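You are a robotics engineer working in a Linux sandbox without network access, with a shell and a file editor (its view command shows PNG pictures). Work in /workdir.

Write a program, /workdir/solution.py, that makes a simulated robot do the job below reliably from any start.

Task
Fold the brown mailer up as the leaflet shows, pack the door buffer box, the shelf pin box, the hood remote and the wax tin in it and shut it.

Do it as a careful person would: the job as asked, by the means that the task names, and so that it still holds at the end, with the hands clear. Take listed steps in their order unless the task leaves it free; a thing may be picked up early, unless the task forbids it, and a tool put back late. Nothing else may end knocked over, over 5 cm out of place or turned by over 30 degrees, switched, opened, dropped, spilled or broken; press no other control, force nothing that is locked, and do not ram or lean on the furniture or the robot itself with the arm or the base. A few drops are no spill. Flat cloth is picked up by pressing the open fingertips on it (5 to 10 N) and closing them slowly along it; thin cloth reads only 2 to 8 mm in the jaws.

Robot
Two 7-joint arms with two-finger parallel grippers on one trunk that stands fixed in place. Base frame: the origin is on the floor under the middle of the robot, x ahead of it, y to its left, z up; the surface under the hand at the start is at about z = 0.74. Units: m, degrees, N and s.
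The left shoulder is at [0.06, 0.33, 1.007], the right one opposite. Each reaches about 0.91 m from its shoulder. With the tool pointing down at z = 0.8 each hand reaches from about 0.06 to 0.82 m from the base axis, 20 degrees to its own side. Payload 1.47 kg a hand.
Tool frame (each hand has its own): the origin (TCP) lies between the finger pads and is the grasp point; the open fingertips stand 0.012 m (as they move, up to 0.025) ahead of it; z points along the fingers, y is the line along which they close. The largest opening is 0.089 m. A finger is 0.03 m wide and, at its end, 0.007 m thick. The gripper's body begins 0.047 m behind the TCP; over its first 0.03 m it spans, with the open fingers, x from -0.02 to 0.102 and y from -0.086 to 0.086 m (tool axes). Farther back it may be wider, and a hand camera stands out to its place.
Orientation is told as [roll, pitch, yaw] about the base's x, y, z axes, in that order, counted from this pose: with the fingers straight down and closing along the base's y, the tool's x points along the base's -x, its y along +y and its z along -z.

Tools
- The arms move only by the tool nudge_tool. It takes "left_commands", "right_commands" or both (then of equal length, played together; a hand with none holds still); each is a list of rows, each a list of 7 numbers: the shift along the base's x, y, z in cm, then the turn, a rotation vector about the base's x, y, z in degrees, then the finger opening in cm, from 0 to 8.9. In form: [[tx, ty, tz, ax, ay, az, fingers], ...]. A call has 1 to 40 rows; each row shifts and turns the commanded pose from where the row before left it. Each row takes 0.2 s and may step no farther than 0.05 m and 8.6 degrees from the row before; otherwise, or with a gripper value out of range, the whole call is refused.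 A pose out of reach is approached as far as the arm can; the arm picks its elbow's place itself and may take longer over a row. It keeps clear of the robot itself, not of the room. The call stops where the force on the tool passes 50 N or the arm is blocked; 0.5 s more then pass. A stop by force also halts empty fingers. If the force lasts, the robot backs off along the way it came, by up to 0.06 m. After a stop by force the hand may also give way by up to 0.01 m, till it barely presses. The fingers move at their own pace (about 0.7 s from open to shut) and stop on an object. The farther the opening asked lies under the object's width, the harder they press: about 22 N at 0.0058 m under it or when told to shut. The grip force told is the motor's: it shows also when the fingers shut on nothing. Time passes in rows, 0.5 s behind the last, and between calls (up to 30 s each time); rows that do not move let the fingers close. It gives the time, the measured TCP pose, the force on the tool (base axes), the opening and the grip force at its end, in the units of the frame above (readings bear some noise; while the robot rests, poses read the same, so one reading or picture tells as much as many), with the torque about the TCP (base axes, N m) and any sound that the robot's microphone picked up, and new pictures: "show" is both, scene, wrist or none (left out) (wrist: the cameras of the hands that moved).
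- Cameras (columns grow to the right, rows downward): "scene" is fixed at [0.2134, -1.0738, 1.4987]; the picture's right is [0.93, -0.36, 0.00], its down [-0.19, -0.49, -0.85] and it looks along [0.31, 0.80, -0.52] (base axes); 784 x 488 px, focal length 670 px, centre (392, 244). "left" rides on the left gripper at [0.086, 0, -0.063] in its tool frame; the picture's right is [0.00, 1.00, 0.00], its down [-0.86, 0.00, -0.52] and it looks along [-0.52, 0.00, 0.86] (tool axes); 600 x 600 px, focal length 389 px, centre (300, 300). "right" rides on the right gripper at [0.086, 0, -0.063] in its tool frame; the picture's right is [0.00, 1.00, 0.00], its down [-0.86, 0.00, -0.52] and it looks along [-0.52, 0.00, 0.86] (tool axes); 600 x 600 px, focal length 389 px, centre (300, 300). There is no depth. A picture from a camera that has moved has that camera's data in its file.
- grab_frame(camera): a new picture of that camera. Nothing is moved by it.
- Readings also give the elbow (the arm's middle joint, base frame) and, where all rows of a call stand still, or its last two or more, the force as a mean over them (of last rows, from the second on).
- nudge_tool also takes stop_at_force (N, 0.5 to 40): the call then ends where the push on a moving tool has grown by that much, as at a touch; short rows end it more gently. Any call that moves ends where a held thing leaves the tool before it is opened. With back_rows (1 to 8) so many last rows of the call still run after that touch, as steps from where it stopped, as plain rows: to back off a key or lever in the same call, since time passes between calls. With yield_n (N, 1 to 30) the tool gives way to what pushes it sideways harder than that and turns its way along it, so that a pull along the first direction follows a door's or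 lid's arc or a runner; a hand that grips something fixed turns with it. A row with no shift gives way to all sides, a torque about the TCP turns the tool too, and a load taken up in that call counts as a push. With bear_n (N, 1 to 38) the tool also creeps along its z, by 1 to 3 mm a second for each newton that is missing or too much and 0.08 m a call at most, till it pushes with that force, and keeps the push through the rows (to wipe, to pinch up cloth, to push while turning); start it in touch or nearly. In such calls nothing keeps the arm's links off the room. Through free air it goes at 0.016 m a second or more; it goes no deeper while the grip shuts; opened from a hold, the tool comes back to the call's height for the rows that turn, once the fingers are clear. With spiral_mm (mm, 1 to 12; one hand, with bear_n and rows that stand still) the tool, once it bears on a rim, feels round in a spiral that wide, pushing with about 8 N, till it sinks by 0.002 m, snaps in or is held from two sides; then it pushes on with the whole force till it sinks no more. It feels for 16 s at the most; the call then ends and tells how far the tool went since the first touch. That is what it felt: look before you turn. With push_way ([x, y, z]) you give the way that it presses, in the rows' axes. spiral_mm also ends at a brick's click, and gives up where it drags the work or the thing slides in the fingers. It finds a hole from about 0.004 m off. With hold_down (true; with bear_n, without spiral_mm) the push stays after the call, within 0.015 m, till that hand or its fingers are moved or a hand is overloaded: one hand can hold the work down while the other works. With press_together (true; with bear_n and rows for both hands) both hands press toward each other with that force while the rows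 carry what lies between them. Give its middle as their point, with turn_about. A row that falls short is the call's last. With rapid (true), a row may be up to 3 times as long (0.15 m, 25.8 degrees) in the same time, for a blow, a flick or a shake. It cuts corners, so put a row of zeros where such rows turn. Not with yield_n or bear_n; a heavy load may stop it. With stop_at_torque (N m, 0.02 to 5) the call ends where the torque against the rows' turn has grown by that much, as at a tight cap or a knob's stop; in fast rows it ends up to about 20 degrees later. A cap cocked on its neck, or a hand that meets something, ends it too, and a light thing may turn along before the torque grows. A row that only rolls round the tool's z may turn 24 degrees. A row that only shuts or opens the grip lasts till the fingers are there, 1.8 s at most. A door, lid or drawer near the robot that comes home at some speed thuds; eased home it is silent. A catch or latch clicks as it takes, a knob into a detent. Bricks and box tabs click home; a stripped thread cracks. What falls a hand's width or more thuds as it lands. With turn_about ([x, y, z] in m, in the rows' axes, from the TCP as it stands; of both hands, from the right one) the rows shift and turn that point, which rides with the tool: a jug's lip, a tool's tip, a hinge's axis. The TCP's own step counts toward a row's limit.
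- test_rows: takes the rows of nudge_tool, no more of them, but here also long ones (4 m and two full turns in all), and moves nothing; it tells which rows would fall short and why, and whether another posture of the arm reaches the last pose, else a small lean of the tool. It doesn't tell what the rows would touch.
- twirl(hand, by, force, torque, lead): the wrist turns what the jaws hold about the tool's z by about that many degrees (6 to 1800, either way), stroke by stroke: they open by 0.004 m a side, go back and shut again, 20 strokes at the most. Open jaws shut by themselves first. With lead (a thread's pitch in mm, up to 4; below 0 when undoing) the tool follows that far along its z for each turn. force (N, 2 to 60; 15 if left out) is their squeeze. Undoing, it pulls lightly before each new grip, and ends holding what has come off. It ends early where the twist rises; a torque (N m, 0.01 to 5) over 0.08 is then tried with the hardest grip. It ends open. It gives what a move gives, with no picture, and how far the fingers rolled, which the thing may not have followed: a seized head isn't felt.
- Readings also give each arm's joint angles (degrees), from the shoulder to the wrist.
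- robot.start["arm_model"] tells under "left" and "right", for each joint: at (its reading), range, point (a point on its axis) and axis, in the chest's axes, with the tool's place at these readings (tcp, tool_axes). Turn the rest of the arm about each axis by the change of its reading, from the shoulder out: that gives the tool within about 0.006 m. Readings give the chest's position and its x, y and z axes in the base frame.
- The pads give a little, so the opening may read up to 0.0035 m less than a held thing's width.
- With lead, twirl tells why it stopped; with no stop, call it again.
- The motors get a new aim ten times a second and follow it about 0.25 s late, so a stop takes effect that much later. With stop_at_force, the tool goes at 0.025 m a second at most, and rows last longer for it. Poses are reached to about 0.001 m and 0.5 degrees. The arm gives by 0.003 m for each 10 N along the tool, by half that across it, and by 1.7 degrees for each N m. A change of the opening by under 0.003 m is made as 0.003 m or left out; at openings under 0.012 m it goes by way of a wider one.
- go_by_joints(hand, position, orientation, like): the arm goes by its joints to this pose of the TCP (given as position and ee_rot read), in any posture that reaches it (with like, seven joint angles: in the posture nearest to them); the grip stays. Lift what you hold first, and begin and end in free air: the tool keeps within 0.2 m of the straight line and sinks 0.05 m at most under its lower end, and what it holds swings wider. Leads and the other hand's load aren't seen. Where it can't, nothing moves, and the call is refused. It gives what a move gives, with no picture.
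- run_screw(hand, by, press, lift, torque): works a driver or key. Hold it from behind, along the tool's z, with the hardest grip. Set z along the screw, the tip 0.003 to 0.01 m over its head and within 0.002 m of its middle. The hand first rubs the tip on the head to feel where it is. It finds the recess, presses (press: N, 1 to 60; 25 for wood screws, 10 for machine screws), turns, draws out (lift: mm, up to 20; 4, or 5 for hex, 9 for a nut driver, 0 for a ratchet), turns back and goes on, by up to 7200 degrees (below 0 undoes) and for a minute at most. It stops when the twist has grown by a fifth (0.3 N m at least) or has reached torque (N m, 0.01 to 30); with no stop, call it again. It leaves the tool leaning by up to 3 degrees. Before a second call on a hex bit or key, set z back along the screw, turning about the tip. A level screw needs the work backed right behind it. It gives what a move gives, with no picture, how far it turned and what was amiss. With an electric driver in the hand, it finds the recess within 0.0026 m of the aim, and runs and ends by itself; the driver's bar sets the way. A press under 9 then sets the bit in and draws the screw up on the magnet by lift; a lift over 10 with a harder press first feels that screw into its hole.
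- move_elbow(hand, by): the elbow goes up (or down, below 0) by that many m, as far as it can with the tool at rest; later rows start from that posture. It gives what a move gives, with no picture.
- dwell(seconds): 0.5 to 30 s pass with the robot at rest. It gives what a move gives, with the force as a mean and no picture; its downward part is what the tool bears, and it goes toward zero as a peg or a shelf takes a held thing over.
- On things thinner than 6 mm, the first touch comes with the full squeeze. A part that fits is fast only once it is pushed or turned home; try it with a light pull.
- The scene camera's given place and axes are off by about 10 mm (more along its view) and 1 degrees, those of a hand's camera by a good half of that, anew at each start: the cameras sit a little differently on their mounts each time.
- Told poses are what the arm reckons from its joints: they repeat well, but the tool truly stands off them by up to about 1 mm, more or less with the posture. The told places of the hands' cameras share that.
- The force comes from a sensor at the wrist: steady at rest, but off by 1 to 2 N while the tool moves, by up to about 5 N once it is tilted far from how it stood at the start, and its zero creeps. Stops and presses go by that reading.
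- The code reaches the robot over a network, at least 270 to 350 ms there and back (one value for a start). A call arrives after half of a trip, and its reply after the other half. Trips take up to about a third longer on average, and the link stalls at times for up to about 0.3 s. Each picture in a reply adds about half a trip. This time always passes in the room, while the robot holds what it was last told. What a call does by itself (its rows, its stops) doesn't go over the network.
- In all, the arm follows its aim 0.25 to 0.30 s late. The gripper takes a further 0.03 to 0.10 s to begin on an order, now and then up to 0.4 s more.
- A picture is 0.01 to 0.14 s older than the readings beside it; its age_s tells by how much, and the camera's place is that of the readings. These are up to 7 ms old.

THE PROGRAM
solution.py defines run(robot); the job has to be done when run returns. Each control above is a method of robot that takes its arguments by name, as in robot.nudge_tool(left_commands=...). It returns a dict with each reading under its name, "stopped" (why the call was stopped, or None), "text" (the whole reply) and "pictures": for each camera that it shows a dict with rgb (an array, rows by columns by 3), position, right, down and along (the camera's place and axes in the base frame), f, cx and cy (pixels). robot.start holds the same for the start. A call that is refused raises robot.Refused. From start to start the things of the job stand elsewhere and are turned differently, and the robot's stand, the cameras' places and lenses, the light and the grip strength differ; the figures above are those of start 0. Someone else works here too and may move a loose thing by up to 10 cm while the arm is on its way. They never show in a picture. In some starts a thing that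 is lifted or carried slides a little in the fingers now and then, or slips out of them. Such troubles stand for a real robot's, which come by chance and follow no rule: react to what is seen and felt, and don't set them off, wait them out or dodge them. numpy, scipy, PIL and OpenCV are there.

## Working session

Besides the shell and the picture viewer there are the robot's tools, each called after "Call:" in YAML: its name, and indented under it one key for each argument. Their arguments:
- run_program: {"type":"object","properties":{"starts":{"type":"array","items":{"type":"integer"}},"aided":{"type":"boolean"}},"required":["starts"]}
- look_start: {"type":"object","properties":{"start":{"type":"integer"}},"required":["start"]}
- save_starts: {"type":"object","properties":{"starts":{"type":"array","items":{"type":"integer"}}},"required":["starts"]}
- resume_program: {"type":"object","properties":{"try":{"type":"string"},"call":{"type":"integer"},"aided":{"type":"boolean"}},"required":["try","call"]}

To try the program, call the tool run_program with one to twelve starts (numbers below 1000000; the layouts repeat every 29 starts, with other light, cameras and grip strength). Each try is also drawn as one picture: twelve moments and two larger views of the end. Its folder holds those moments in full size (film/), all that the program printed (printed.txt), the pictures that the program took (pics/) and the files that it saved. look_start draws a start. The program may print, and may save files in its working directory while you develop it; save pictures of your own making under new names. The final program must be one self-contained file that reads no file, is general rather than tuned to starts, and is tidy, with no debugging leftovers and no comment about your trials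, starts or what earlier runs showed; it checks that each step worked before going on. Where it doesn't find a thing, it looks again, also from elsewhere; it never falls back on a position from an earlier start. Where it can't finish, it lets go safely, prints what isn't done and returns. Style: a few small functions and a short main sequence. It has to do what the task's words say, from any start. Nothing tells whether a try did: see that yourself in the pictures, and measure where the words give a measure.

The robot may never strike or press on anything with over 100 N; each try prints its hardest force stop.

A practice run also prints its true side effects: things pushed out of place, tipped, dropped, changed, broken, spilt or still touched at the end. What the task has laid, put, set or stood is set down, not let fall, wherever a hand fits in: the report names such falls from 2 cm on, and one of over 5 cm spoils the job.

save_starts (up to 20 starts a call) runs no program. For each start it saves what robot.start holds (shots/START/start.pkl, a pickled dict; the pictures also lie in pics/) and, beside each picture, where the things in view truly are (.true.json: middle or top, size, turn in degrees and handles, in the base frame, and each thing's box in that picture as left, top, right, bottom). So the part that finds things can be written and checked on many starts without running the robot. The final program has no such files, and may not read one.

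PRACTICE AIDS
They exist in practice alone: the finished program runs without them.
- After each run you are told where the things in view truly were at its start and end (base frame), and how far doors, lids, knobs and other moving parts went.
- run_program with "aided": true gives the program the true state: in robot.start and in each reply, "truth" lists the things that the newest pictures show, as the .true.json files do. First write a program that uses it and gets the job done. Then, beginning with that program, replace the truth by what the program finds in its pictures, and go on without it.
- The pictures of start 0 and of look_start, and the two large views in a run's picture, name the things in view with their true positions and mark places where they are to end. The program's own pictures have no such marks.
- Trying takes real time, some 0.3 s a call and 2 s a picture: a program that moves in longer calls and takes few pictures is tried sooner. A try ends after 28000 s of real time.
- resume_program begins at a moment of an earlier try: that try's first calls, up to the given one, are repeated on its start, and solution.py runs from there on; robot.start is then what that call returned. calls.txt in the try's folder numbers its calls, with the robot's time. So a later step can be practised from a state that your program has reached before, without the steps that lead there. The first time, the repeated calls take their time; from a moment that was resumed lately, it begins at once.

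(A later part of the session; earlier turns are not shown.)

Call:
run_program:
  starts: [762,763,764,765,766,767,768,769,770,771,772,773]

```text
start 762: the program ran to its end; ended at 1266 s after 494 calls; force stops 1, the hardest at 50 N; side effects: none; picture: runs/119_start762/film.png
truly, at the start (base frame, m): brown mailer middle [0.51, 0.035, 0.741], turned -99.0 degrees; door buffer box middle [0.775, -0.165, 0.748], turned 95.0 degrees; brown mailer inside top [0.514, 0.034, 0.743], turned -99.0 degrees; shelf pin box middle [0.487, 0.358, 0.749], turned -75.0 degrees; hood remote middle [0.636, -0.237, 0.748], turned 44.0 degrees; wax tin middle [0.701, 0.195, 0.749], turned -161.0 degrees; brown mailer left front ear middle [0.441, 0.169, 0.741], turned to -0.0 degrees (shut 90.0, open 0.0); brown mailer left outer wall middle [0.53, 0.163, 0.741], turned to -0.0 degrees (shut 90.0, open 0.0); brown mailer left wall top middle [0.536, 0.198, 0.741], turned to 0.0 degrees (shut 90.0, open 0.0); brown mailer left inner wall middle [0.541, 0.232, 0.741], turned to 0.0 degrees (shut 90.0, open 0.0); brown mailer right inner wall middle [0.479, -0.162, 0.741], turned to 0.0 degrees (shut 90.0, open 0.0); brown mailer front wall middle [0.421, 0.049, 0.741], turned to 0.0 degrees (shut 90.0, open 0.0); brown mailer right wall top middle [0.485, -0.128, 0.741], turned to 0.0 degrees (shut 90.0, open 0.0); brown mailer right outer wall middle [0.49, -0.093, 0.741], turned to -0.0 degrees (shut 90.0, open 0.0); brown mailer left back ear middle [0.617, 0.141, 0.741], turned to 0.0 degrees (shut 90.0, open 0.0); brown mailer right front ear middle [0.403, -0.071, 0.741], turned to -0.0 degrees (shut 90.0, open 0.0)
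truly, at the end (base frame, m): brown mailer left wall top middle [0.485, 0.13, 0.804], turned to 92.9 degrees (shut 90.0, open 0.0); brown mailer right wall top middle [0.48, -0.06, 0.804], turned to 93.6 degrees (shut 90.0, open 0.0); brown mailer left outer wall middle [0.486, 0.133, 0.773], turned to 89.6 degrees (shut 90.0, open 0.0); brown mailer left lid wing middle [0.486, 0.122, 0.779], turned to 89.0 degrees (shut 90.0, open 0.0); brown mailer right outer wall middle [0.48, -0.064, 0.773], turned to 89.6 degrees (shut 90.0, open 0.0); brown mailer right lid wing middle [0.481, -0.052, 0.779], turned to 89.0 degrees (shut 90.0, open 0.0); brown mailer left inner wall middle [0.485, 0.126, 0.773], turned to 86.4 degrees (shut 90.0, open 0.0); brown mailer right inner wall middle [0.48, -0.056, 0.773], turned to 85.7 degrees (shut 90.0, open 0.0); brown mailer lid middle [0.483, 0.035, 0.802], turned to 91.4 degrees (shut 90.0, open 0.0); brown mailer back wall middle [0.541, 0.033, 0.773], turned to 90.9 degrees (shut 90.0, open 0.0); brown mailer front wall middle [0.423, 0.037, 0.773], turned to 89.4 degrees (shut 90.0, open 0.0); brown mailer tuck flap middle [0.427, 0.036, 0.772], turned to 88.2 degrees (shut 90.0, open 0.0)
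truly, parts that move: brown mailer left front ear turns from 90 (shut) to 0 (open) degrees: -0 at the start, -1.7 to 134.8 on the way, 89.5 at the end; brown mailer left outer wall turns from 90 (shut) to 0 (open) degrees: -0 at the start, -0.1 to 90.4 on the way, 89.6 at the end; brown mailer left wall top turns from 90 (shut) to 0 (open) degrees: 0 at the start, -0.7 to 99 on the way, 92.9 at the end; brown mailer left inner wall turns from 90 (shut) to 0 (open) degrees: 0 at the start, 0 to 108.3 on the way, 86.4 at the end; brown mailer right inner wall turns from 90 (shut) to 0 (open) degrees: 0 at the start, 0 to 109.1 on the way, 85.7 at the end; brown mailer front wall turns from 90 (shut) to 0 (open) degrees: 0 at the start, 0 to 135.5 on the way, 89.4 at the end; brown mailer right wall top turns from 90 (shut) to 0 (open) degrees: 0 at the start, -0.7 to 98.6 on the way, 93.6 at the end; brown mailer right outer wall turns from 90 (shut) to 0 (open) degrees: -0 at the start, -0.2 to 90.4 on the way, 89.6 at the end
The mailer is folded, packed and shut.

start 763: the program ran to its end; ended at 1242 s after 466 calls; force stops 0; side effects: none; picture: runs/119_start763/film.png
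truly, at the start (base frame, m): brown mailer middle [0.575, 0.005, 0.741], turned -93.0 degrees; door buffer box middle [0.558, -0.285, 0.748], turned -85.0 degrees; brown mailer inside top [0.579, 0.005, 0.743], turned -93.0 degrees; shelf pin box middle [0.52, 0.307, 0.749], turned -121.0 degrees; hood remote middle [0.719, -0.296, 0.748], turned -163.0 degrees; wax tin middle [0.716, 0.243, 0.749], turned 23.0 degrees; brown mailer left front ear middle [0.493, 0.131, 0.741], turned to -0.0 degrees (shut 90.0, open 0.0); brown mailer front wall middle [0.485, 0.01, 0.741], turned to 0.0 degrees (shut 90.0, open 0.0); brown mailer left outer wall middle [0.583, 0.135, 0.741], turned to -0.0 degrees (shut 90.0, open 0.0); brown mailer left wall top middle [0.585, 0.169, 0.741], turned to 0.0 degrees (shut 90.0, open 0.0); brown mailer left inner wall middle [0.587, 0.204, 0.741], turned to 0.0 degrees (shut 90.0, open 0.0); brown mailer right front ear middle [0.479, -0.111, 0.741], turned to -0.0 degrees (shut 90.0, open 0.0); brown mailer right wall top middle [0.566, -0.16, 0.741], turned to 0.0 degrees (shut 90.0, open 0.0); brown mailer right inner wall middle [0.564, -0.194, 0.741], turned to 0.0 degrees (shut 90.0, open 0.0); brown mailer right outer wall middle [0.568, -0.125, 0.741], turned to -0.0 degrees (shut 90.0, open 0.0); brown mailer left back ear middle [0.671, 0.121, 0.741], turned to 0.0 degrees (shut 90.0, open 0.0)
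truly, at the end (base frame, m): brown mailer right wall top middle [0.512, -0.098, 0.804], turned to 93.0 degrees (shut 90.0, open 0.0); brown mailer left wall top middle [0.513, 0.092, 0.805], turned to 85.8 degrees (shut 90.0, open 0.0); brown mailer right outer wall middle [0.512, -0.101, 0.773], turned to 89.6 degrees (shut 90.0, open 0.0); brown mailer right lid wing middle [0.513, -0.09, 0.779], turned to 89.0 degrees (shut 90.0, open 0.0); brown mailer left outer wall middle [0.513, 0.096, 0.773], turned to 89.6 degrees (shut 90.0, open 0.0); brown mailer left lid wing middle [0.514, 0.084, 0.779], turned to 89.1 degrees (shut 90.0, open 0.0); brown mailer right inner wall middle [0.512, -0.094, 0.773], turned to 86.4 degrees (shut 90.0, open 0.0); brown mailer left inner wall middle [0.513, 0.088, 0.774], turned to 93.6 degrees (shut 90.0, open 0.0); brown mailer lid middle [0.513, -0.003, 0.802], turned to 91.4 degrees (shut 90.0, open 0.0); brown mailer back wall middle [0.571, -0.003, 0.773], turned to 91.0 degrees (shut 90.0, open 0.0); brown mailer front wall middle [0.453, -0.002, 0.773], turned to 89.4 degrees (shut 90.0, open 0.0); brown mailer tuck flap middle [0.456, -0.002, 0.772], turned to 88.2 degrees (shut 90.0, open 0.0)
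truly, parts that move: brown mailer left front ear turns from 90 (shut) to 0 (open) degrees: -0 at the start, -2.4 to 135.2 on the way, 89.5 at the end; brown mailer front wall turns from 90 (shut) to 0 (open) degrees: 0 at the start, 0 to 136 on the way, 89.4 at the end; brown mailer left outer wall turns from 90 (shut) to 0 (open) degrees: -0 at the start, -0 to 90.4 on the way, 89.6 at the end; brown mailer left wall top turns from 90 (shut) to 0 (open) degrees: 0 at the start, -0.7 to 98.2 on the way, 85.8 at the end; brown mailer left inner wall turns from 90 (shut) to 0 (open) degrees: 0 at the start, 0 to 109 on the way, 93.6 at the end; brown mailer right front ear turns from 90 (shut) to 0 (open) degrees: -0 at the start, -2.4 to 136.7 on the way, 89.5 at the end; brown mailer right wall top turns from 90 (shut) to 0 (open) degrees: 0 at the start, -0.8 to 98.8 on the way, 93 at the end; brown mailer right inner wall turns from 90 (shut) to 0 (open) degrees: 0 at the start, 0 to 110.6 on the way, 86.4 at the end
The mailer is folded, packed and shut.

start 764: the program ran to its end; ended at 1207 s after 468 calls; force stops 0; side effects: none; picture: runs/119_start764/film.png
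truly, at the start (base frame, m): brown mailer middle [0.609, -0.166, 0.741], turned -96.0 degrees; door buffer box middle [0.773, -0.427, 0.748], turned 162.0 degrees; brown mailer inside top [0.613, -0.167, 0.743], turned -96.0 degrees; shelf pin box middle [0.7, 0.092, 0.749], turned 55.0 degrees; hood remote middle [0.563, -0.466, 0.748], turned 114.0 degrees; wax tin middle [0.597, 0.164, 0.749], turned -174.0 degrees; brown mailer right front ear middle [0.508, -0.278, 0.741], turned to -0.0 degrees (shut 90.0, open 0.0); brown mailer right wall top middle [0.592, -0.33, 0.741], turned to 0.0 degrees (shut 90.0, open 0.0); brown mailer right inner wall middle [0.589, -0.364, 0.741], turned to 0.0 degrees (shut 90.0, open 0.0); brown mailer front wall middle [0.519, -0.157, 0.741], turned to 0.0 degrees (shut 90.0, open 0.0); brown mailer right outer wall middle [0.596, -0.296, 0.741], turned to -0.0 degrees (shut 90.0, open 0.0); yellow t-shirt middle [0.744, 0.651, 0.742], its own corners (two of the hem, then the upper outer ends) [[0.553, 0.483, 0.742], [0.527, 0.783, 0.743], [0.825, 0.889, 0.743], [0.866, 0.43, 0.743]], the middle of its top edge [0.924, 0.666, 0.742], 100% lying open; brown mailer right back ear middle [0.685, -0.296, 0.741], turned to 0.0 degrees (shut 90.0, open 0.0); brown mailer left front ear middle [0.533, -0.037, 0.741], turned to -0.0 degrees (shut 90.0, open 0.0); brown mailer back wall middle [0.699, -0.176, 0.741], turned to -0.0 degrees (shut 90.0, open 0.0)
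truly, at the end (base frame, m): brown mailer right wall top middle [0.542, -0.197, 0.804], turned to 93.1 degrees (shut 90.0, open 0.0); brown mailer left wall top middle [0.546, -0.006, 0.805], turned to 90.4 degrees (shut 90.0, open 0.0); brown mailer right outer wall middle [0.542, -0.2, 0.773], turned to 89.6 degrees (shut 90.0, open 0.0); brown mailer right lid wing middle [0.543, -0.189, 0.779], turned to 89.0 degrees (shut 90.0, open 0.0); brown mailer left outer wall middle [0.546, -0.003, 0.773], turned to 89.6 degrees (shut 90.0, open 0.0); brown mailer left lid wing middle [0.547, -0.014, 0.779], turned to 89.1 degrees (shut 90.0, open 0.0); brown mailer right inner wall middle [0.542, -0.193, 0.773], turned to 86.2 degrees (shut 90.0, open 0.0); brown mailer left inner wall middle [0.546, -0.01, 0.773], turned to 89.0 degrees (shut 90.0, open 0.0); brown mailer lid middle [0.544, -0.102, 0.802], turned to 91.2 degrees (shut 90.0, open 0.0); brown mailer back wall middle [0.602, -0.103, 0.773], turned to 91.1 degrees (shut 90.0, open 0.0); brown mailer front wall middle [0.485, -0.1, 0.773], turned to 89.3 degrees (shut 90.0, open 0.0); brown mailer tuck flap middle [0.488, -0.1, 0.772], turned to 88.4 degrees (shut 90.0, open 0.0)
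truly, parts that move: brown mailer right front ear turns from 90 (shut) to 0 (open) degrees: -0 at the start, -1.8 to 139 on the way, 89.5 at the end; brown mailer right wall top turns from 90 (shut) to 0 (open) degrees: 0 at the start, -0.6 to 98.9 on the way, 93.1 at the end; brown mailer right inner wall turns from 90 (shut) to 0 (open) degrees: 0 at the start, 0 to 109 on the way, 86.2 at the end; brown mailer front wall turns from 90 (shut) to 0 (open) degrees: 0 at the start, 0 to 135.7 on the way, 89.3 at the end; brown mailer right outer wall turns from 90 (shut) to 0 (open) degrees: -0 at the start, -0 to 90.4 on the way, 89.6 at the end; brown mailer right back ear turns from 90 (shut) to 0 (open) degrees: 0 at the start, -1.1 to 132.8 on the way, 89.5 at the end; brown mailer left front ear turns from 90 (shut) to 0 (open) degrees: -0 at the start, -1.8 to 138.3 on the way, 89.5 at the end; brown mailer back wall turns from 90 (shut) to 0 (open) degrees: -0 at the start, -0 to 91.2 on the way, 91.1 at the end
The mailer is folded, packed and shut.

start 765: the program ran to its end; ended at 1222 s after 480 calls; force stops 0; side effects: none; picture: runs/119_start765/film.png
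truly, at the start (base frame, m): brown mailer middle [0.558, -0.044, 0.741], turned -106.0 degrees; door buffer box middle [0.725, -0.304, 0.748], turned 145.0 degrees; brown mailer inside top [0.562, -0.045, 0.743], turned -106.0 degrees; shelf pin box middle [0.835, 0.205, 0.749], turned -15.0 degrees; hood remote middle [0.597, -0.361, 0.748], turned -70.0 degrees; wax tin middle [0.473, 0.245, 0.749], turned -75.0 degrees; brown mailer left front ear middle [0.506, 0.097, 0.741], turned to -0.0 degrees (shut 90.0, open 0.0); brown mailer left inner wall middle [0.613, 0.148, 0.741], turned to 0.0 degrees (shut 90.0, open 0.0); brown mailer left wall top middle [0.604, 0.115, 0.741], turned to 0.0 degrees (shut 90.0, open 0.0); brown mailer left outer wall middle [0.594, 0.081, 0.741], turned to -0.0 degrees (shut 90.0, open 0.0); brown mailer right inner wall middle [0.504, -0.235, 0.741], turned to 0.0 degrees (shut 90.0, open 0.0); brown mailer right wall top middle [0.513, -0.202, 0.741], turned to 0.0 degrees (shut 90.0, open 0.0); brown mailer right outer wall middle [0.523, -0.169, 0.741], turned to -0.0 degrees (shut 90.0, open 0.0); brown mailer right front ear middle [0.439, -0.136, 0.741], turned to -0.0 degrees (shut 90.0, open 0.0); brown mailer front wall middle [0.471, -0.019, 0.741], turned to 0.0 degrees (shut 90.0, open 0.0); brown mailer left back ear middle [0.677, 0.048, 0.741], turned to 0.0 degrees (shut 90.0, open 0.0)
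truly, at the end (base frame, m): brown mailer right wall top middle [0.494, -0.143, 0.804], turned to 92.9 degrees (shut 90.0, open 0.0); brown mailer left wall top middle [0.497, 0.047, 0.804], turned to 90.7 degrees (shut 90.0, open 0.0); brown mailer right outer wall middle [0.494, -0.147, 0.773], turned to 89.6 degrees (shut 90.0, open 0.0); brown mailer right lid wing middle [0.495, -0.135, 0.779], turned to 89.1 degrees (shut 90.0, open 0.0); brown mailer left outer wall middle [0.497, 0.05, 0.773], turned to 89.6 degrees (shut 90.0, open 0.0); brown mailer left lid wing middle [0.498, 0.039, 0.779], turned to 89.0 degrees (shut 90.0, open 0.0); brown mailer right inner wall middle [0.494, -0.139, 0.773], turned to 86.4 degrees (shut 90.0, open 0.0); brown mailer left inner wall middle [0.497, 0.043, 0.773], turned to 88.7 degrees (shut 90.0, open 0.0); brown mailer lid middle [0.496, -0.048, 0.802], turned to 91.5 degrees (shut 90.0, open 0.0); brown mailer back wall middle [0.554, -0.049, 0.773], turned to 90.8 degrees (shut 90.0, open 0.0); brown mailer front wall middle [0.436, -0.047, 0.773], turned to 89.5 degrees (shut 90.0, open 0.0); brown mailer tuck flap middle [0.439, -0.047, 0.772], turned to 88.1 degrees (shut 90.0, open 0.0)
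truly, parts that move: brown mailer left front ear turns from 90 (shut) to 0 (open) degrees: -0 at the start, -1.6 to 138.2 on the way, 89.5 at the end; brown mailer left inner wall turns from 90 (shut) to 0 (open) degrees: 0 at the start, 0 to 109.3 on the way, 88.7 at the end; brown mailer left wall top turns from 90 (shut) to 0 (open) degrees: 0 at the start, -0.8 to 98.2 on the way, 90.7 at the end; brown mailer left outer wall turns from 90 (shut) to 0 (open) degrees: -0 at the start, -0 to 90.4 on the way, 89.6 at the end; brown mailer right inner wall turns from 90 (shut) to 0 (open) degrees: 0 at the start, 0 to 108.4 on the way, 86.4 at the end; brown mailer right wall top turns from 90 (shut) to 0 (open) degrees: 0 at the start, -0.7 to 98.2 on the way, 92.9 at the end; brown mailer right outer wall turns from 90 (shut) to 0 (open) degrees: -0 at the start, -0.1 to 90.4 on the way, 89.6 at the end; brown mailer right front ear turns from 90 (shut) to 0 (open) degrees: -0 at the start, -1.6 to 138.8 on the way, 89.5 at the end
The mailer is folded, packed and shut.

start 766: the program ran to its end; ended at 1289 s after 509 calls; force stops 0; side effects: none; picture: runs/119_start766/film.png
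truly, at the start (base frame, m): brown mailer middle [0.524, 0.02, 0.741], turned -84.0 degrees; door buffer box middle [0.565, -0.295, 0.748], turned 115.0 degrees; brown mailer inside top [0.528, 0.02, 0.743], turned -84.0 degrees; shelf pin box middle [0.659, 0.27, 0.749], turned 62.0 degrees; hood remote middle [0.778, -0.258, 0.748], turned 92.0 degrees; wax tin middle [0.596, 0.382, 0.749], turned -95.0 degrees; brown mailer right front ear middle [0.448, -0.11, 0.741], turned to -0.0 degrees (shut 90.0, open 0.0); brown mailer right wall top middle [0.541, -0.144, 0.741], turned to 0.0 degrees (shut 90.0, open 0.0); brown mailer right outer wall middle [0.538, -0.109, 0.741], turned to -0.0 degrees (shut 90.0, open 0.0); brown mailer right inner wall middle [0.545, -0.178, 0.741], turned to 0.0 degrees (shut 90.0, open 0.0); brown mailer front wall middle [0.434, 0.011, 0.741], turned to 0.0 degrees (shut 90.0, open 0.0); brown mailer right back ear middle [0.625, -0.091, 0.741], turned to 0.0 degrees (shut 90.0, open 0.0); brown mailer left front ear middle [0.423, 0.131, 0.741], turned to -0.0 degrees (shut 90.0, open 0.0); brown mailer left wall top middle [0.507, 0.184, 0.741], turned to 0.0 degrees (shut 90.0, open 0.0); brown mailer left outer wall middle [0.511, 0.149, 0.741], turned to -0.0 degrees (shut 90.0, open 0.0); brown mailer left inner wall middle [0.504, 0.218, 0.741], turned to 0.0 degrees (shut 90.0, open 0.0)
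truly, at the end (base frame, m): brown mailer left wall top middle [0.491, 0.112, 0.804], turned to 91.8 degrees (shut 90.0, open 0.0); brown mailer right wall top middle [0.495, -0.079, 0.804], turned to 93.8 degrees (shut 90.0, open 0.0); brown mailer left outer wall middle [0.491, 0.115, 0.773], turned to 89.6 degrees (shut 90.0, open 0.0); brown mailer left lid wing middle [0.492, 0.104, 0.779], turned to 89.0 degrees (shut 90.0, open 0.0); brown mailer right outer wall middle [0.495, -0.082, 0.773], turned to 89.6 degrees (shut 90.0, open 0.0); brown mailer right lid wing middle [0.496, -0.071, 0.779], turned to 89.0 degrees (shut 90.0, open 0.0); brown mailer left inner wall middle [0.492, 0.108, 0.773], turned to 87.5 degrees (shut 90.0, open 0.0); brown mailer right inner wall middle [0.495, -0.075, 0.773], turned to 85.5 degrees (shut 90.0, open 0.0); brown mailer lid middle [0.494, 0.017, 0.802], turned to 91.3 degrees (shut 90.0, open 0.0); brown mailer back wall middle [0.552, 0.018, 0.773], turned to 91.0 degrees (shut 90.0, open 0.0); brown mailer front wall middle [0.434, 0.015, 0.773], turned to 89.3 degrees (shut 90.0, open 0.0); brown mailer tuck flap middle [0.437, 0.015, 0.772], turned to 88.3 degrees (shut 90.0, open 0.0)
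truly, parts that move: brown mailer right front ear turns from 90 (shut) to 0 (open) degrees: -0 at the start, -2.5 to 134.4 on the way, 89.5 at the end; brown mailer right wall top turns from 90 (shut) to 0 (open) degrees: 0 at the start, -0.1 to 98.4 on the way, 93.8 at the end; brown mailer right outer wall turns from 90 (shut) to 0 (open) degrees: -0 at the start, -0 to 90.4 on the way, 89.6 at the end; brown mailer right inner wall turns from 90 (shut) to 0 (open) degrees: 0 at the start, 0 to 109 on the way, 85.5 at the end; brown mailer front wall turns from 90 (shut) to 0 (open) degrees: 0 at the start, 0 to 136.1 on the way, 89.3 at the end; brown mailer right back ear turns from 90 (shut) to 0 (open) degrees: 0 at the start, -1.3 to 130.7 on the way, 89.5 at the end; brown mailer left front ear turns from 90 (shut) to 0 (open) degrees: -0 at the start, -2.5 to 135.1 on the way, 89.5 at the end; brown mailer left wall top turns from 90 (shut) to 0 (open) degrees: 0 at the start, -0.9 to 98.3 on the way, 91.8 at the end
The mailer is folded, packed and shut.

start 767: the program ran to its end; ended at 1264 s after 481 calls; force stops 0; side effects: none; picture: runs/119_start767/film.png
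truly, at the start (base frame, m): brown mailer middle [0.584, -0.102, 0.741], turned -63.0 degrees; door buffer box middle [0.666, -0.427, 0.748], turned -109.0 degrees; brown mailer inside top [0.587, -0.101, 0.743], turned -63.0 degrees; shelf pin box middle [0.567, 0.193, 0.749], turned -73.0 degrees; hood remote middle [0.521, -0.466, 0.748], turned -118.0 degrees; wax tin middle [0.717, 0.163, 0.749], turned 145.0 degrees; brown mailer left inner wall middle [0.494, 0.075, 0.741], turned to 0.0 degrees (shut 90.0, open 0.0); brown mailer left wall top middle [0.509, 0.045, 0.741], turned to 0.0 degrees (shut 90.0, open 0.0); brown mailer left outer wall middle [0.525, 0.014, 0.741], turned to -0.0 degrees (shut 90.0, open 0.0); brown mailer left front ear middle [0.449, -0.035, 0.741], turned to -0.0 degrees (shut 90.0, open 0.0); brown mailer left back ear middle [0.609, 0.046, 0.741], turned to 0.0 degrees (shut 90.0, open 0.0); brown mailer left lid wing middle [0.695, 0.077, 0.741], turned to 0.0 degrees (shut 90.0, open 0.0); brown mailer front wall middle [0.503, -0.143, 0.741], turned to 0.0 degrees (shut 90.0, open 0.0); brown mailer right front ear middle [0.559, -0.251, 0.741], turned to -0.0 degrees (shut 90.0, open 0.0); brown mailer back wall middle [0.665, -0.061, 0.741], turned to -0.0 degrees (shut 90.0, open 0.0); brown mailer lid middle [0.744, -0.021, 0.741], turned to -0.0 degrees (shut 90.0, open 0.0)
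truly, at the end (base frame, m): brown mailer right wall top middle [0.517, -0.159, 0.804], turned to 92.4 degrees (shut 90.0, open 0.0); brown mailer left wall top middle [0.513, 0.032, 0.805], turned to 89.6 degrees (shut 90.0, open 0.0); brown mailer right outer wall middle [0.517, -0.162, 0.773], turned to 89.6 degrees (shut 90.0, open 0.0); brown mailer right lid wing middle [0.518, -0.151, 0.779], turned to 89.0 degrees (shut 90.0, open 0.0); brown mailer left outer wall middle [0.513, 0.035, 0.773], turned to 89.6 degrees (shut 90.0, open 0.0); brown mailer left lid wing middle [0.514, 0.024, 0.779], turned to 89.1 degrees (shut 90.0, open 0.0); brown mailer right inner wall middle [0.517, -0.155, 0.773], turned to 87.0 degrees (shut 90.0, open 0.0); brown mailer left inner wall middle [0.513, 0.028, 0.774], turned to 89.7 degrees (shut 90.0, open 0.0); brown mailer lid middle [0.516, -0.063, 0.802], turned to 91.3 degrees (shut 90.0, open 0.0); brown mailer back wall middle [0.573, -0.062, 0.773], turned to 91.0 degrees (shut 90.0, open 0.0); brown mailer front wall middle [0.456, -0.065, 0.773], turned to 89.3 degrees (shut 90.0, open 0.0); brown mailer tuck flap middle [0.459, -0.065, 0.772], turned to 88.3 degrees (shut 90.0, open 0.0)
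truly, parts that move: brown mailer left inner wall turns from 90 (shut) to 0 (open) degrees: 0 at the start, 0 to 108.5 on the way, 89.7 at the end; brown mailer left wall top turns from 90 (shut) to 0 (open) degrees: 0 at the start, -0.5 to 98.2 on the way, 89.6 at the end; brown mailer left outer wall turns from 90 (shut) to 0 (open) degrees: -0 at the start, -0.1 to 90.4 on the way, 89.6 at the end; brown mailer left front ear turns from 90 (shut) to 0 (open) degrees: -0 at the start, -2.3 to 133.3 on the way, 89.5 at the end; brown mailer left back ear turns from 90 (shut) to 0 (open) degrees: 0 at the start, -2.6 to 132 on the way, 89.5 at the end; brown mailer left lid wing turns from 90 (shut) to 0 (open) degrees: 0 at the start, 0 to 164.3 on the way, 89.1 at the end; brown mailer front wall turns from 90 (shut) to 0 (open) degrees: 0 at the start, 0 to 136 on the way, 89.3 at the end; brown mailer right front ear turns from 90 (shut) to 0 (open) degrees: -0 at the start, -2.3 to 137.3 on the way, 89.5 at the end
The mailer is folded, packed and shut.

start 768: the program ran to its end; ended at 1322 s after 507 calls; force stops 0; side effects: none; picture: runs/119_start768/film.png
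truly, at the start (base frame, m): brown mailer middle [0.575, 0.01, 0.741], turned -73.0 degrees; door buffer box middle [0.695, -0.349, 0.748], turned 75.0 degrees; brown mailer inside top [0.578, 0.011, 0.743], turned -73.0 degrees; shelf pin box middle [0.582, 0.305, 0.749], turned -54.0 degrees; hood remote middle [0.804, -0.167, 0.748], turned 81.0 degrees; wax tin middle [0.742, 0.252, 0.749], turned 157.0 degrees; brown mailer left front ear middle [0.454, 0.099, 0.741], turned to -0.0 degrees (shut 90.0, open 0.0); brown mailer left wall top middle [0.526, 0.167, 0.741], turned to 0.0 degrees (shut 90.0, open 0.0); brown mailer left inner wall middle [0.516, 0.2, 0.741], turned to 0.0 degrees (shut 90.0, open 0.0); brown mailer left outer wall middle [0.536, 0.134, 0.741], turned to -0.0 degrees (shut 90.0, open 0.0); brown mailer front wall middle [0.488, -0.017, 0.741], turned to 0.0 degrees (shut 90.0, open 0.0); brown mailer right front ear middle [0.525, -0.132, 0.741], turned to -0.0 degrees (shut 90.0, open 0.0); brown mailer left back ear middle [0.624, 0.152, 0.741], turned to 0.0 degrees (shut 90.0, open 0.0); brown mailer right outer wall middle [0.613, -0.115, 0.741], turned to -0.0 degrees (shut 90.0, open 0.0); brown mailer right wall top middle [0.623, -0.148, 0.741], turned to 0.0 degrees (shut 90.0, open 0.0); brown mailer back wall middle [0.661, 0.036, 0.741], turned to -0.0 degrees (shut 90.0, open 0.0)
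truly, at the end (base frame, m): brown mailer right wall top middle [0.519, -0.098, 0.804], turned to 93.1 degrees (shut 90.0, open 0.0); brown mailer left wall top middle [0.518, 0.092, 0.805], turned to 89.5 degrees (shut 90.0, open 0.0); brown mailer right outer wall middle [0.519, -0.102, 0.773], turned to 89.6 degrees (shut 90.0, open 0.0); brown mailer right lid wing middle [0.52, -0.091, 0.779], turned to 89.0 degrees (shut 90.0, open 0.0); brown mailer left outer wall middle [0.518, 0.095, 0.773], turned to 89.6 degrees (shut 90.0, open 0.0); brown mailer left lid wing middle [0.519, 0.084, 0.779], turned to 89.1 degrees (shut 90.0, open 0.0); brown mailer right inner wall middle [0.519, -0.095, 0.773], turned to 86.3 degrees (shut 90.0, open 0.0); brown mailer left inner wall middle [0.518, 0.088, 0.774], turned to 89.8 degrees (shut 90.0, open 0.0); brown mailer lid middle [0.519, -0.003, 0.802], turned to 91.3 degrees (shut 90.0, open 0.0); brown mailer back wall middle [0.577, -0.003, 0.773], turned to 91.0 degrees (shut 90.0, open 0.0); brown mailer front wall middle [0.459, -0.004, 0.773], turned to 89.3 degrees (shut 90.0, open 0.0); brown mailer tuck flap middle [0.462, -0.004, 0.772], turned to 88.3 degrees (shut 90.0, open 0.0)
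truly, parts that move: brown mailer left front ear turns from 90 (shut) to 0 (open) degrees: -0 at the start, -1.3 to 133.8 on the way, 89.5 at the end; brown mailer left wall top turns from 90 (shut) to 0 (open) degrees: 0 at the start, -0.1 to 98.3 on the way, 89.5 at the end; brown mailer left inner wall turns from 90 (shut) to 0 (open) degrees: 0 at the start, 0 to 108.3 on the way, 89.8 at the end; brown mailer left outer wall turns from 90 (shut) to 0 (open) degrees: -0 at the start, -0 to 90.4 on the way, 89.6 at the end; brown mailer front wall turns from 90 (shut) to 0 (open) degrees: 0 at the start, 0 to 135 on the way, 89.3 at the end; brown mailer right front ear turns from 90 (shut) to 0 (open) degrees: -0 at the start, -1.3 to 135 on the way, 89.5 at the end; brown mailer left back ear turns from 90 (shut) to 0 (open) degrees: 0 at the start, -2.3 to 132 on the way, 89.5 at the end; brown mailer right outer wall turns from 90 (shut) to 0 (open) degrees: -0 at the start, -0.1 to 90.4 on the way, 89.6 at the end
The mailer is folded, packed and shut.

start 769: the program ran to its end; ended at 1314 s after 497 calls; force stops 0; side effects: none; picture: runs/119_start769/film.png
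truly, at the start (base frame, m): brown mailer middle [0.544, 0.028, 0.741], turned -92.0 degrees; door buffer box middle [0.768, -0.259, 0.748], turned 37.0 degrees; brown mailer inside top [0.548, 0.028, 0.743], turned -92.0 degrees; shelf pin box middle [0.66, 0.297, 0.749], turned -99.0 degrees; hood remote middle [0.787, -0.135, 0.748], turned 121.0 degrees; wax tin middle [0.789, 0.283, 0.749], turned -147.0 degrees; brown mailer left inner wall middle [0.551, 0.227, 0.741], turned to 0.0 degrees (shut 90.0, open 0.0); brown mailer right front ear middle [0.45, -0.09, 0.741], turned to -0.0 degrees (shut 90.0, open 0.0); brown mailer left wall top middle [0.55, 0.193, 0.741], turned to 0.0 degrees (shut 90.0, open 0.0); brown mailer right wall top middle [0.538, -0.137, 0.741], turned to 0.0 degrees (shut 90.0, open 0.0); brown mailer right inner wall middle [0.537, -0.171, 0.741], turned to 0.0 degrees (shut 90.0, open 0.0); brown mailer right outer wall middle [0.539, -0.102, 0.741], turned to -0.0 degrees (shut 90.0, open 0.0); brown mailer left outer wall middle [0.549, 0.158, 0.741], turned to -0.0 degrees (shut 90.0, open 0.0); brown mailer left back ear middle [0.637, 0.146, 0.741], turned to 0.0 degrees (shut 90.0, open 0.0); brown mailer left front ear middle [0.459, 0.152, 0.741], turned to -0.0 degrees (shut 90.0, open 0.0); brown mailer front wall middle [0.454, 0.031, 0.741], turned to 0.0 degrees (shut 90.0, open 0.0)
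truly, at the end (base frame, m): brown mailer left wall top middle [0.487, 0.122, 0.804], turned to 92.3 degrees (shut 90.0, open 0.0); brown mailer right wall top middle [0.49, -0.068, 0.804], turned to 93.1 degrees (shut 90.0, open 0.0); brown mailer left outer wall middle [0.487, 0.126, 0.773], turned to 89.6 degrees (shut 90.0, open 0.0); brown mailer left lid wing middle [0.488, 0.114, 0.779], turned to 89.0 degrees (shut 90.0, open 0.0); brown mailer right outer wall middle [0.49, -0.072, 0.773], turned to 89.6 degrees (shut 90.0, open 0.0); brown mailer right lid wing middle [0.491, -0.06, 0.779], turned to 89.0 degrees (shut 90.0, open 0.0); brown mailer left inner wall middle [0.487, 0.118, 0.773], turned to 87.1 degrees (shut 90.0, open 0.0); brown mailer right inner wall middle [0.49, -0.064, 0.773], turned to 86.3 degrees (shut 90.0, open 0.0); brown mailer lid middle [0.489, 0.027, 0.802], turned to 91.5 degrees (shut 90.0, open 0.0); brown mailer back wall middle [0.547, 0.028, 0.773], turned to 90.8 degrees (shut 90.0, open 0.0); brown mailer front wall middle [0.43, 0.026, 0.773], turned to 89.5 degrees (shut 90.0, open 0.0); brown mailer tuck flap middle [0.433, 0.026, 0.772], turned to 88.1 degrees (shut 90.0, open 0.0)
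truly, parts that move: brown mailer left inner wall turns from 90 (shut) to 0 (open) degrees: 0 at the start, 0 to 109.4 on the way, 87.1 at the end; brown mailer right front ear turns from 90 (shut) to 0 (open) degrees: -0 at the start, -0.9 to 135.6 on the way, 89.5 at the end; brown mailer left wall top turns from 90 (shut) to 0 (open) degrees: 0 at the start, -0.8 to 98.8 on the way, 92.3 at the end; brown mailer right wall top turns from 90 (shut) to 0 (open) degrees: 0 at the start, -0.1 to 98.3 on the way, 93.1 at the end; brown mailer right inner wall turns from 90 (shut) to 0 (open) degrees: 0 at the start, 0 to 108.7 on the way, 86.3 at the end; brown mailer right outer wall turns from 90 (shut) to 0 (open) degrees: -0 at the start, -0 to 90.4 on the way, 89.6 at the end; brown mailer left outer wall turns from 90 (shut) to 0 (open) degrees: -0 at the start, -0.1 to 90.4 on the way, 89.6 at the end; brown mailer left back ear turns from 90 (shut) to 0 (open) degrees: 0 at the start, -2.4 to 135.8 on the way, 89.5 at the end
The mailer is folded, packed and shut.

start 770: the program ran to its end; ended at 1309 s after 494 calls; force stops 0; side effects: none; picture: runs/119_start770/film.png
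truly, at the start (base frame, m): brown mailer middle [0.562, 0.023, 0.741], turned -72.0 degrees; door buffer box middle [0.764, -0.176, 0.748], turned 61.0 degrees; brown mailer inside top [0.566, 0.025, 0.743], turned -72.0 degrees; shelf pin box middle [0.61, 0.279, 0.749], turned -60.0 degrees; hood remote middle [0.669, -0.3, 0.748], turned 103.0 degrees; wax tin middle [0.808, 0.278, 0.749], turned -30.0 degrees; brown mailer left inner wall middle [0.501, 0.213, 0.741], turned to 0.0 degrees (shut 90.0, open 0.0); brown mailer left wall top middle [0.511, 0.18, 0.741], turned to 0.0 degrees (shut 90.0, open 0.0); brown mailer left outer wall middle [0.522, 0.147, 0.741], turned to -0.0 degrees (shut 90.0, open 0.0); brown mailer left front ear middle [0.44, 0.112, 0.741], turned to -0.0 degrees (shut 90.0, open 0.0); brown mailer left back ear middle [0.61, 0.166, 0.741], turned to 0.0 degrees (shut 90.0, open 0.0); brown mailer right front ear middle [0.514, -0.119, 0.741], turned to -0.0 degrees (shut 90.0, open 0.0); brown mailer left lid wing middle [0.699, 0.184, 0.741], turned to 0.0 degrees (shut 90.0, open 0.0); brown mailer front wall middle [0.476, -0.004, 0.741], turned to 0.0 degrees (shut 90.0, open 0.0); brown mailer right wall top middle [0.612, -0.133, 0.741], turned to 0.0 degrees (shut 90.0, open 0.0); brown mailer right inner wall middle [0.623, -0.166, 0.741], turned to 0.0 degrees (shut 90.0, open 0.0)
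truly, at the end (base frame, m): brown mailer right wall top middle [0.514, -0.096, 0.804], turned to 91.7 degrees (shut 90.0, open 0.0); brown mailer left wall top middle [0.511, 0.094, 0.804], turned to 93.5 degrees (shut 90.0, open 0.0); brown mailer right outer wall middle [0.514, -0.1, 0.773], turned to 89.6 degrees (shut 90.0, open 0.0); brown mailer right lid wing middle [0.515, -0.088, 0.779], turned to 89.7 degrees (shut 90.0, open 0.0); brown mailer left outer wall middle [0.511, 0.097, 0.773], turned to 89.6 degrees (shut 90.0, open 0.0); brown mailer left lid wing middle [0.512, 0.086, 0.779], turned to 89.0 degrees (shut 90.0, open 0.0); brown mailer right inner wall middle [0.514, -0.093, 0.773], turned to 87.6 degrees (shut 90.0, open 0.0); brown mailer left inner wall middle [0.511, 0.09, 0.773], turned to 85.8 degrees (shut 90.0, open 0.0); brown mailer lid middle [0.513, -0.001, 0.802], turned to 91.3 degrees (shut 90.0, open 0.0); brown mailer back wall middle [0.571, 0.0, 0.773], turned to 91.0 degrees (shut 90.0, open 0.0); brown mailer front wall middle [0.453, -0.002, 0.773], turned to 89.3 degrees (shut 90.0, open 0.0); brown mailer tuck flap middle [0.456, -0.002, 0.772], turned to 88.3 degrees (shut 90.0, open 0.0)
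truly, parts that move: brown mailer left inner wall turns from 90 (shut) to 0 (open) degrees: 0 at the start, 0 to 107.8 on the way, 85.8 at the end; brown mailer left wall top turns from 90 (shut) to 0 (open) degrees: 0 at the start, -0.1 to 99 on the way, 93.5 at the end; brown mailer left outer wall turns from 90 (shut) to 0 (open) degrees: -0 at the start, -0.1 to 90.4 on the way, 89.6 at the end; brown mailer left front ear turns from 90 (shut) to 0 (open) degrees: -0 at the start, -1.3 to 137.4 on the way, 89.5 at the end; brown mailer left back ear turns from 90 (shut) to 0 (open) degrees: 0 at the start, -2.5 to 132.2 on the way, 89.5 at the end; brown mailer right front ear turns from 90 (shut) to 0 (open) degrees: -0 at the start, -1.3 to 135.1 on the way, 89.5 at the end; brown mailer left lid wing turns from 90 (shut) to 0 (open) degrees: 0 at the start, 0 to 166.5 on the way, 89 at the end; brown mailer front wall turns from 90 (shut) to 0 (open) degrees: 0 at the start, 0 to 135.1 on the way, 89.3 at the end
The mailer is folded, packed and shut.

start 771: the program ran to its end; ended at 1402 s after 520 calls; force stops 0; side effects: none; picture: runs/119_start771/film.png
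truly, at the start (base frame, m): brown mailer middle [0.547, -0.216, 0.741], turned -76.0 degrees; door buffer box middle [0.802, -0.386, 0.748], turned 34.0 degrees; brown mailer inside top [0.551, -0.215, 0.743], turned -76.0 degrees; shelf pin box middle [0.544, 0.235, 0.749], turned 167.0 degrees; hood remote middle [0.62, -0.505, 0.748], turned 174.0 degrees; wax tin middle [0.713, 0.024, 0.749], turned 47.0 degrees; brown mailer right front ear middle [0.49, -0.355, 0.741], turned to -0.0 degrees (shut 90.0, open 0.0); brown mailer right inner wall middle [0.595, -0.409, 0.741], turned to 0.0 degrees (shut 90.0, open 0.0); brown mailer right wall top middle [0.587, -0.376, 0.741], turned to 0.0 degrees (shut 90.0, open 0.0); brown mailer right outer wall middle [0.578, -0.342, 0.741], turned to -0.0 degrees (shut 90.0, open 0.0); brown mailer front wall middle [0.46, -0.237, 0.741], turned to 0.0 degrees (shut 90.0, open 0.0); brown mailer right back ear middle [0.663, -0.312, 0.741], turned to 0.0 degrees (shut 90.0, open 0.0); brown mailer left inner wall middle [0.499, -0.022, 0.741], turned to 0.0 degrees (shut 90.0, open 0.0); brown mailer left wall top middle [0.508, -0.056, 0.741], turned to 0.0 degrees (shut 90.0, open 0.0); brown mailer left front ear middle [0.432, -0.119, 0.741], turned to -0.0 degrees (shut 90.0, open 0.0); brown mailer left outer wall middle [0.516, -0.089, 0.741], turned to -0.0 degrees (shut 90.0, open 0.0)
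truly, at the end (base frame, m): brown mailer left wall top middle [0.494, 0.028, 0.805], turned to 86.7 degrees (shut 90.0, open 0.0); brown mailer right wall top middle [0.489, -0.162, 0.804], turned to 92.9 degrees (shut 90.0, open 0.0); brown mailer left outer wall middle [0.494, 0.031, 0.773], turned to 89.6 degrees (shut 90.0, open 0.0); brown mailer left lid wing middle [0.495, 0.02, 0.779], turned to 89.1 degrees (shut 90.0, open 0.0); brown mailer right outer wall middle [0.489, -0.166, 0.773], turned to 89.6 degrees (shut 90.0, open 0.0); brown mailer right lid wing middle [0.49, -0.154, 0.779], turned to 89.5 degrees (shut 90.0, open 0.0); brown mailer left inner wall middle [0.494, 0.024, 0.774], turned to 92.7 degrees (shut 90.0, open 0.0); brown mailer right inner wall middle [0.489, -0.159, 0.773], turned to 86.5 degrees (shut 90.0, open 0.0); brown mailer lid middle [0.492, -0.067, 0.802], turned to 91.3 degrees (shut 90.0, open 0.0); brown mailer back wall middle [0.55, -0.069, 0.773], turned to 90.9 degrees (shut 90.0, open 0.0); brown mailer front wall middle [0.433, -0.066, 0.773], turned to 89.5 degrees (shut 90.0, open 0.0); brown mailer tuck flap middle [0.436, -0.066, 0.772], turned to 88.3 degrees (shut 90.0, open 0.0)
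truly, parts that move: brown mailer right front ear turns from 90 (shut) to 0 (open) degrees: -0 at the start, -1.7 to 138.3 on the way, 89.5 at the end; brown mailer right inner wall turns from 90 (shut) to 0 (open) degrees: 0 at the start, 0 to 109.4 on the way, 86.5 at the end; brown mailer right wall top turns from 90 (shut) to 0 (open) degrees: 0 at the start, -0.6 to 98.9 on the way, 92.9 at the end; brown mailer right outer wall turns from 90 (shut) to 0 (open) degrees: -0 at the start, -0 to 90.4 on the way, 89.6 at the end; brown mailer front wall turns from 90 (shut) to 0 (open) degrees: 0 at the start, 0 to 135.6 on the way, 89.5 at the end; brown mailer right back ear turns from 90 (shut) to 0 (open) degrees: 0 at the start, -1.1 to 132.6 on the way, 89.5 at the end; brown mailer left inner wall turns from 90 (shut) to 0 (open) degrees: 0 at the start, 0 to 109.1 on the way, 92.7 at the end; brown mailer left wall top turns from 90 (shut) to 0 (open) degrees: 0 at the start, -0.7 to 98.3 on the way, 86.7 at the end
The mailer is folded, packed and shut.

start 772: the program ran to its end; ended at 375 s after 146 calls; force stops 0; side effects: none; picture: runs/119_start772/film.png
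truly, at the start (base frame, m): brown mailer middle [0.571, -0.023, 0.741], turned -108.0 degrees; door buffer box middle [0.865, -0.226, 0.748], turned -99.0 degrees; brown mailer inside top [0.575, -0.024, 0.743], turned -108.0 degrees; shelf pin box middle [0.531, 0.276, 0.749], turned 168.0 degrees; hood remote middle [0.458, -0.359, 0.748], turned -60.0 degrees; wax tin middle [0.804, 0.167, 0.749], turned -153.0 degrees; brown mailer left front ear middle [0.525, 0.12, 0.741], turned to -0.0 degrees (shut 90.0, open 0.0); brown mailer front wall middle [0.485, 0.005, 0.741], turned to 0.0 degrees (shut 90.0, open 0.0); brown mailer left outer wall middle [0.612, 0.1, 0.741], turned to -0.0 degrees (shut 90.0, open 0.0); brown mailer left wall top middle [0.623, 0.133, 0.741], turned to 0.0 degrees (shut 90.0, open 0.0); brown mailer left inner wall middle [0.634, 0.166, 0.741], turned to 0.0 degrees (shut 90.0, open 0.0); brown mailer right inner wall middle [0.508, -0.212, 0.741], turned to 0.0 degrees (shut 90.0, open 0.0); brown mailer right front ear middle [0.448, -0.11, 0.741], turned to -0.0 degrees (shut 90.0, open 0.0); brown mailer right wall top middle [0.519, -0.18, 0.741], turned to 0.0 degrees (shut 90.0, open 0.0); brown mailer right outer wall middle [0.53, -0.146, 0.741], turned to -0.0 degrees (shut 90.0, open 0.0); brown mailer left back ear middle [0.694, 0.064, 0.741], turned to 0.0 degrees (shut 90.0, open 0.0)
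truly, at the end (base frame, m): brown mailer middle [0.571, -0.023, 0.741], turned -108.0 degrees; door buffer box middle [0.921, -0.304, 0.748], turned -99.0 degrees; brown mailer inside top [0.575, -0.024, 0.743], turned -108.0 degrees; shelf pin box middle [0.531, 0.276, 0.749], turned 168.0 degrees; hood remote middle [0.458, -0.359, 0.748], turned -60.0 degrees; wax tin middle [0.804, 0.167, 0.749], turned -153.0 degrees; brown mailer left inner wall middle [0.634, 0.166, 0.741], turned to 0.0 degrees (shut 90.0, open 0.0); brown mailer left wall top middle [0.623, 0.133, 0.741], turned to 0.0 degrees (shut 90.0, open 0.0); brown mailer right inner wall middle [0.508, -0.212, 0.741], turned to 0.0 degrees (shut 90.0, open 0.0); brown mailer left front ear middle [0.525, 0.12, 0.741], turned to -0.0 degrees (shut 90.0, open 0.0); brown mailer right wall top middle [0.519, -0.18, 0.741], turned to 0.0 degrees (shut 90.0, open 0.0); brown mailer right back ear middle [0.617, -0.166, 0.741], turned to 0.0 degrees (shut 90.0, open 0.0); brown mailer left outer wall middle [0.612, 0.1, 0.741], turned to -0.0 degrees (shut 90.0, open 0.0); brown mailer right outer wall middle [0.53, -0.146, 0.741], turned to -0.0 degrees (shut 90.0, open 0.0); brown mailer right lid wing middle [0.707, -0.185, 0.741], turned to 0.0 degrees (shut 90.0, open 0.0); brown mailer left back ear middle [0.694, 0.064, 0.741], turned to 0.0 degrees (shut 90.0, open 0.0)
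truly, parts that move: brown mailer left front ear turns from 90 (shut) to 0 (open) degrees: -0 at the start, -0 to -0 on the way, -0 at the end; brown mailer front wall turns from 90 (shut) to 0 (open) degrees: 0 at the start, 0 to 0 on the way, 0 at the end; brown mailer left outer wall turns from 90 (shut) to 0 (open) degrees: -0 at the start, -0 to -0 on the way, -0 at the end; brown mailer left wall top turns from 90 (shut) to 0 (open) degrees: 0 at the start, 0 to 0 on the way, 0 at the end; brown mailer left inner wall turns from 90 (shut) to 0 (open) degrees: 0 at the start, 0 to 0 on the way, 0 at the end; brown mailer right inner wall turns from 90 (shut) to 0 (open) degrees: 0 at the start, 0 to 0 on the way, 0 at the end; brown mailer right front ear turns from 90 (shut) to 0 (open) degrees: -0 at the start, -0 to -0 on the way, -0 at the end; brown mailer right wall top turns from 90 (shut) to 0 (open) degrees: 0 at the start, 0 to 0 on the way, 0 at the end
Stopped: the door buffer box could not be taken. Not done: bringing the blank to the edge, folding the front wall, lifting the lid, folding the back wall, folding the right ears, folding the left ears, rolling the right wall in, standing the lid upright, rolling the left wall in, packing the hood remote, packing the door buffer box, packing the shelf pin box, packing the wax tin, shutting the lid, pressing the lid home

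start 773: the program ran to its end; ended at 1210 s after 480 calls; force stops 0; side effects: none; picture: runs/119_start773/film.png
truly, at the start (base frame, m): brown mailer middle [0.516, 0.009, 0.741], turned -106.0 degrees; door buffer box middle [0.564, -0.283, 0.748], turned -31.0 degrees; brown mailer inside top [0.52, 0.008, 0.743], turned -106.0 degrees; shelf pin box middle [0.519, 0.371, 0.749], turned -179.0 degrees; hood remote middle [0.833, -0.191, 0.748], turned -49.0 degrees; wax tin middle [0.588, 0.299, 0.749], turned 160.0 degrees; brown mailer right inner wall middle [0.463, -0.182, 0.741], turned to 0.0 degrees (shut 90.0, open 0.0); brown mailer right wall top middle [0.472, -0.149, 0.741], turned to 0.0 degrees (shut 90.0, open 0.0); brown mailer right outer wall middle [0.481, -0.116, 0.741], turned to -0.0 degrees (shut 90.0, open 0.0); brown mailer right front ear middle [0.398, -0.083, 0.741], turned to -0.0 degrees (shut 90.0, open 0.0); brown mailer left front ear middle [0.463, 0.15, 0.741], turned to -0.0 degrees (shut 90.0, open 0.0); brown mailer right back ear middle [0.57, -0.131, 0.741], turned to 0.0 degrees (shut 90.0, open 0.0); brown mailer left wall top middle [0.561, 0.168, 0.741], turned to 0.0 degrees (shut 90.0, open 0.0); brown mailer left inner wall middle [0.57, 0.201, 0.741], turned to 0.0 degrees (shut 90.0, open 0.0); brown mailer left outer wall middle [0.551, 0.135, 0.741], turned to -0.0 degrees (shut 90.0, open 0.0); brown mailer front wall middle [0.43, 0.034, 0.741], turned to 0.0 degrees (shut 90.0, open 0.0)
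truly, at the end (base frame, m): brown mailer left wall top middle [0.493, 0.102, 0.805], turned to 89.6 degrees (shut 90.0, open 0.0); brown mailer right wall top middle [0.485, -0.088, 0.804], turned to 93.0 degrees (shut 90.0, open 0.0); brown mailer left outer wall middle [0.493, 0.105, 0.773], turned to 89.6 degrees (shut 90.0, open 0.0); brown mailer left lid wing middle [0.494, 0.094, 0.779], turned to 89.1 degrees (shut 90.0, open 0.0); brown mailer right outer wall middle [0.485, -0.092, 0.773], turned to 89.6 degrees (shut 90.0, open 0.0); brown mailer right lid wing middle [0.486, -0.081, 0.779], turned to 89.0 degrees (shut 90.0, open 0.0); brown mailer left inner wall middle [0.493, 0.098, 0.774], turned to 89.7 degrees (shut 90.0, open 0.0); brown mailer right inner wall middle [0.485, -0.085, 0.773], turned to 86.4 degrees (shut 90.0, open 0.0); brown mailer lid middle [0.49, 0.007, 0.802], turned to 91.5 degrees (shut 90.0, open 0.0); brown mailer back wall middle [0.548, 0.004, 0.773], turned to 90.8 degrees (shut 90.0, open 0.0); brown mailer front wall middle [0.43, 0.009, 0.773], turned to 89.5 degrees (shut 90.0, open 0.0); brown mailer tuck flap middle [0.433, 0.009, 0.772], turned to 88.1 degrees (shut 90.0, open 0.0)
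truly, parts that move: brown mailer right inner wall turns from 90 (shut) to 0 (open) degrees: 0 at the start, 0 to 108.7 on the way, 86.4 at the end; brown mailer right wall top turns from 90 (shut) to 0 (open) degrees: 0 at the start, -0.8 to 98.7 on the way, 93 at the end; brown mailer right outer wall turns from 90 (shut) to 0 (open) degrees: -0 at the start, -0 to 90.4 on the way, 89.6 at the end; brown mailer right front ear turns from 90 (shut) to 0 (open) degrees: -0 at the start, -1.9 to 136 on the way, 89.5 at the end; brown mailer left front ear turns from 90 (shut) to 0 (open) degrees: -0 at the start, -1.9 to 137.7 on the way, 89.5 at the end; brown mailer right back ear turns from 90 (shut) to 0 (open) degrees: 0 at the start, -1.1 to 132.7 on the way, 89.5 at the end; brown mailer left wall top turns from 90 (shut) to 0 (open) degrees: 0 at the start, -0.7 to 98.2 on the way, 89.6 at the end; brown mailer left inner wall turns from 90 (shut) to 0 (open) degrees: 0 at the start, 0 to 108.1 on the way, 89.7 at the end
The mailer is folded, packed and shut.
```

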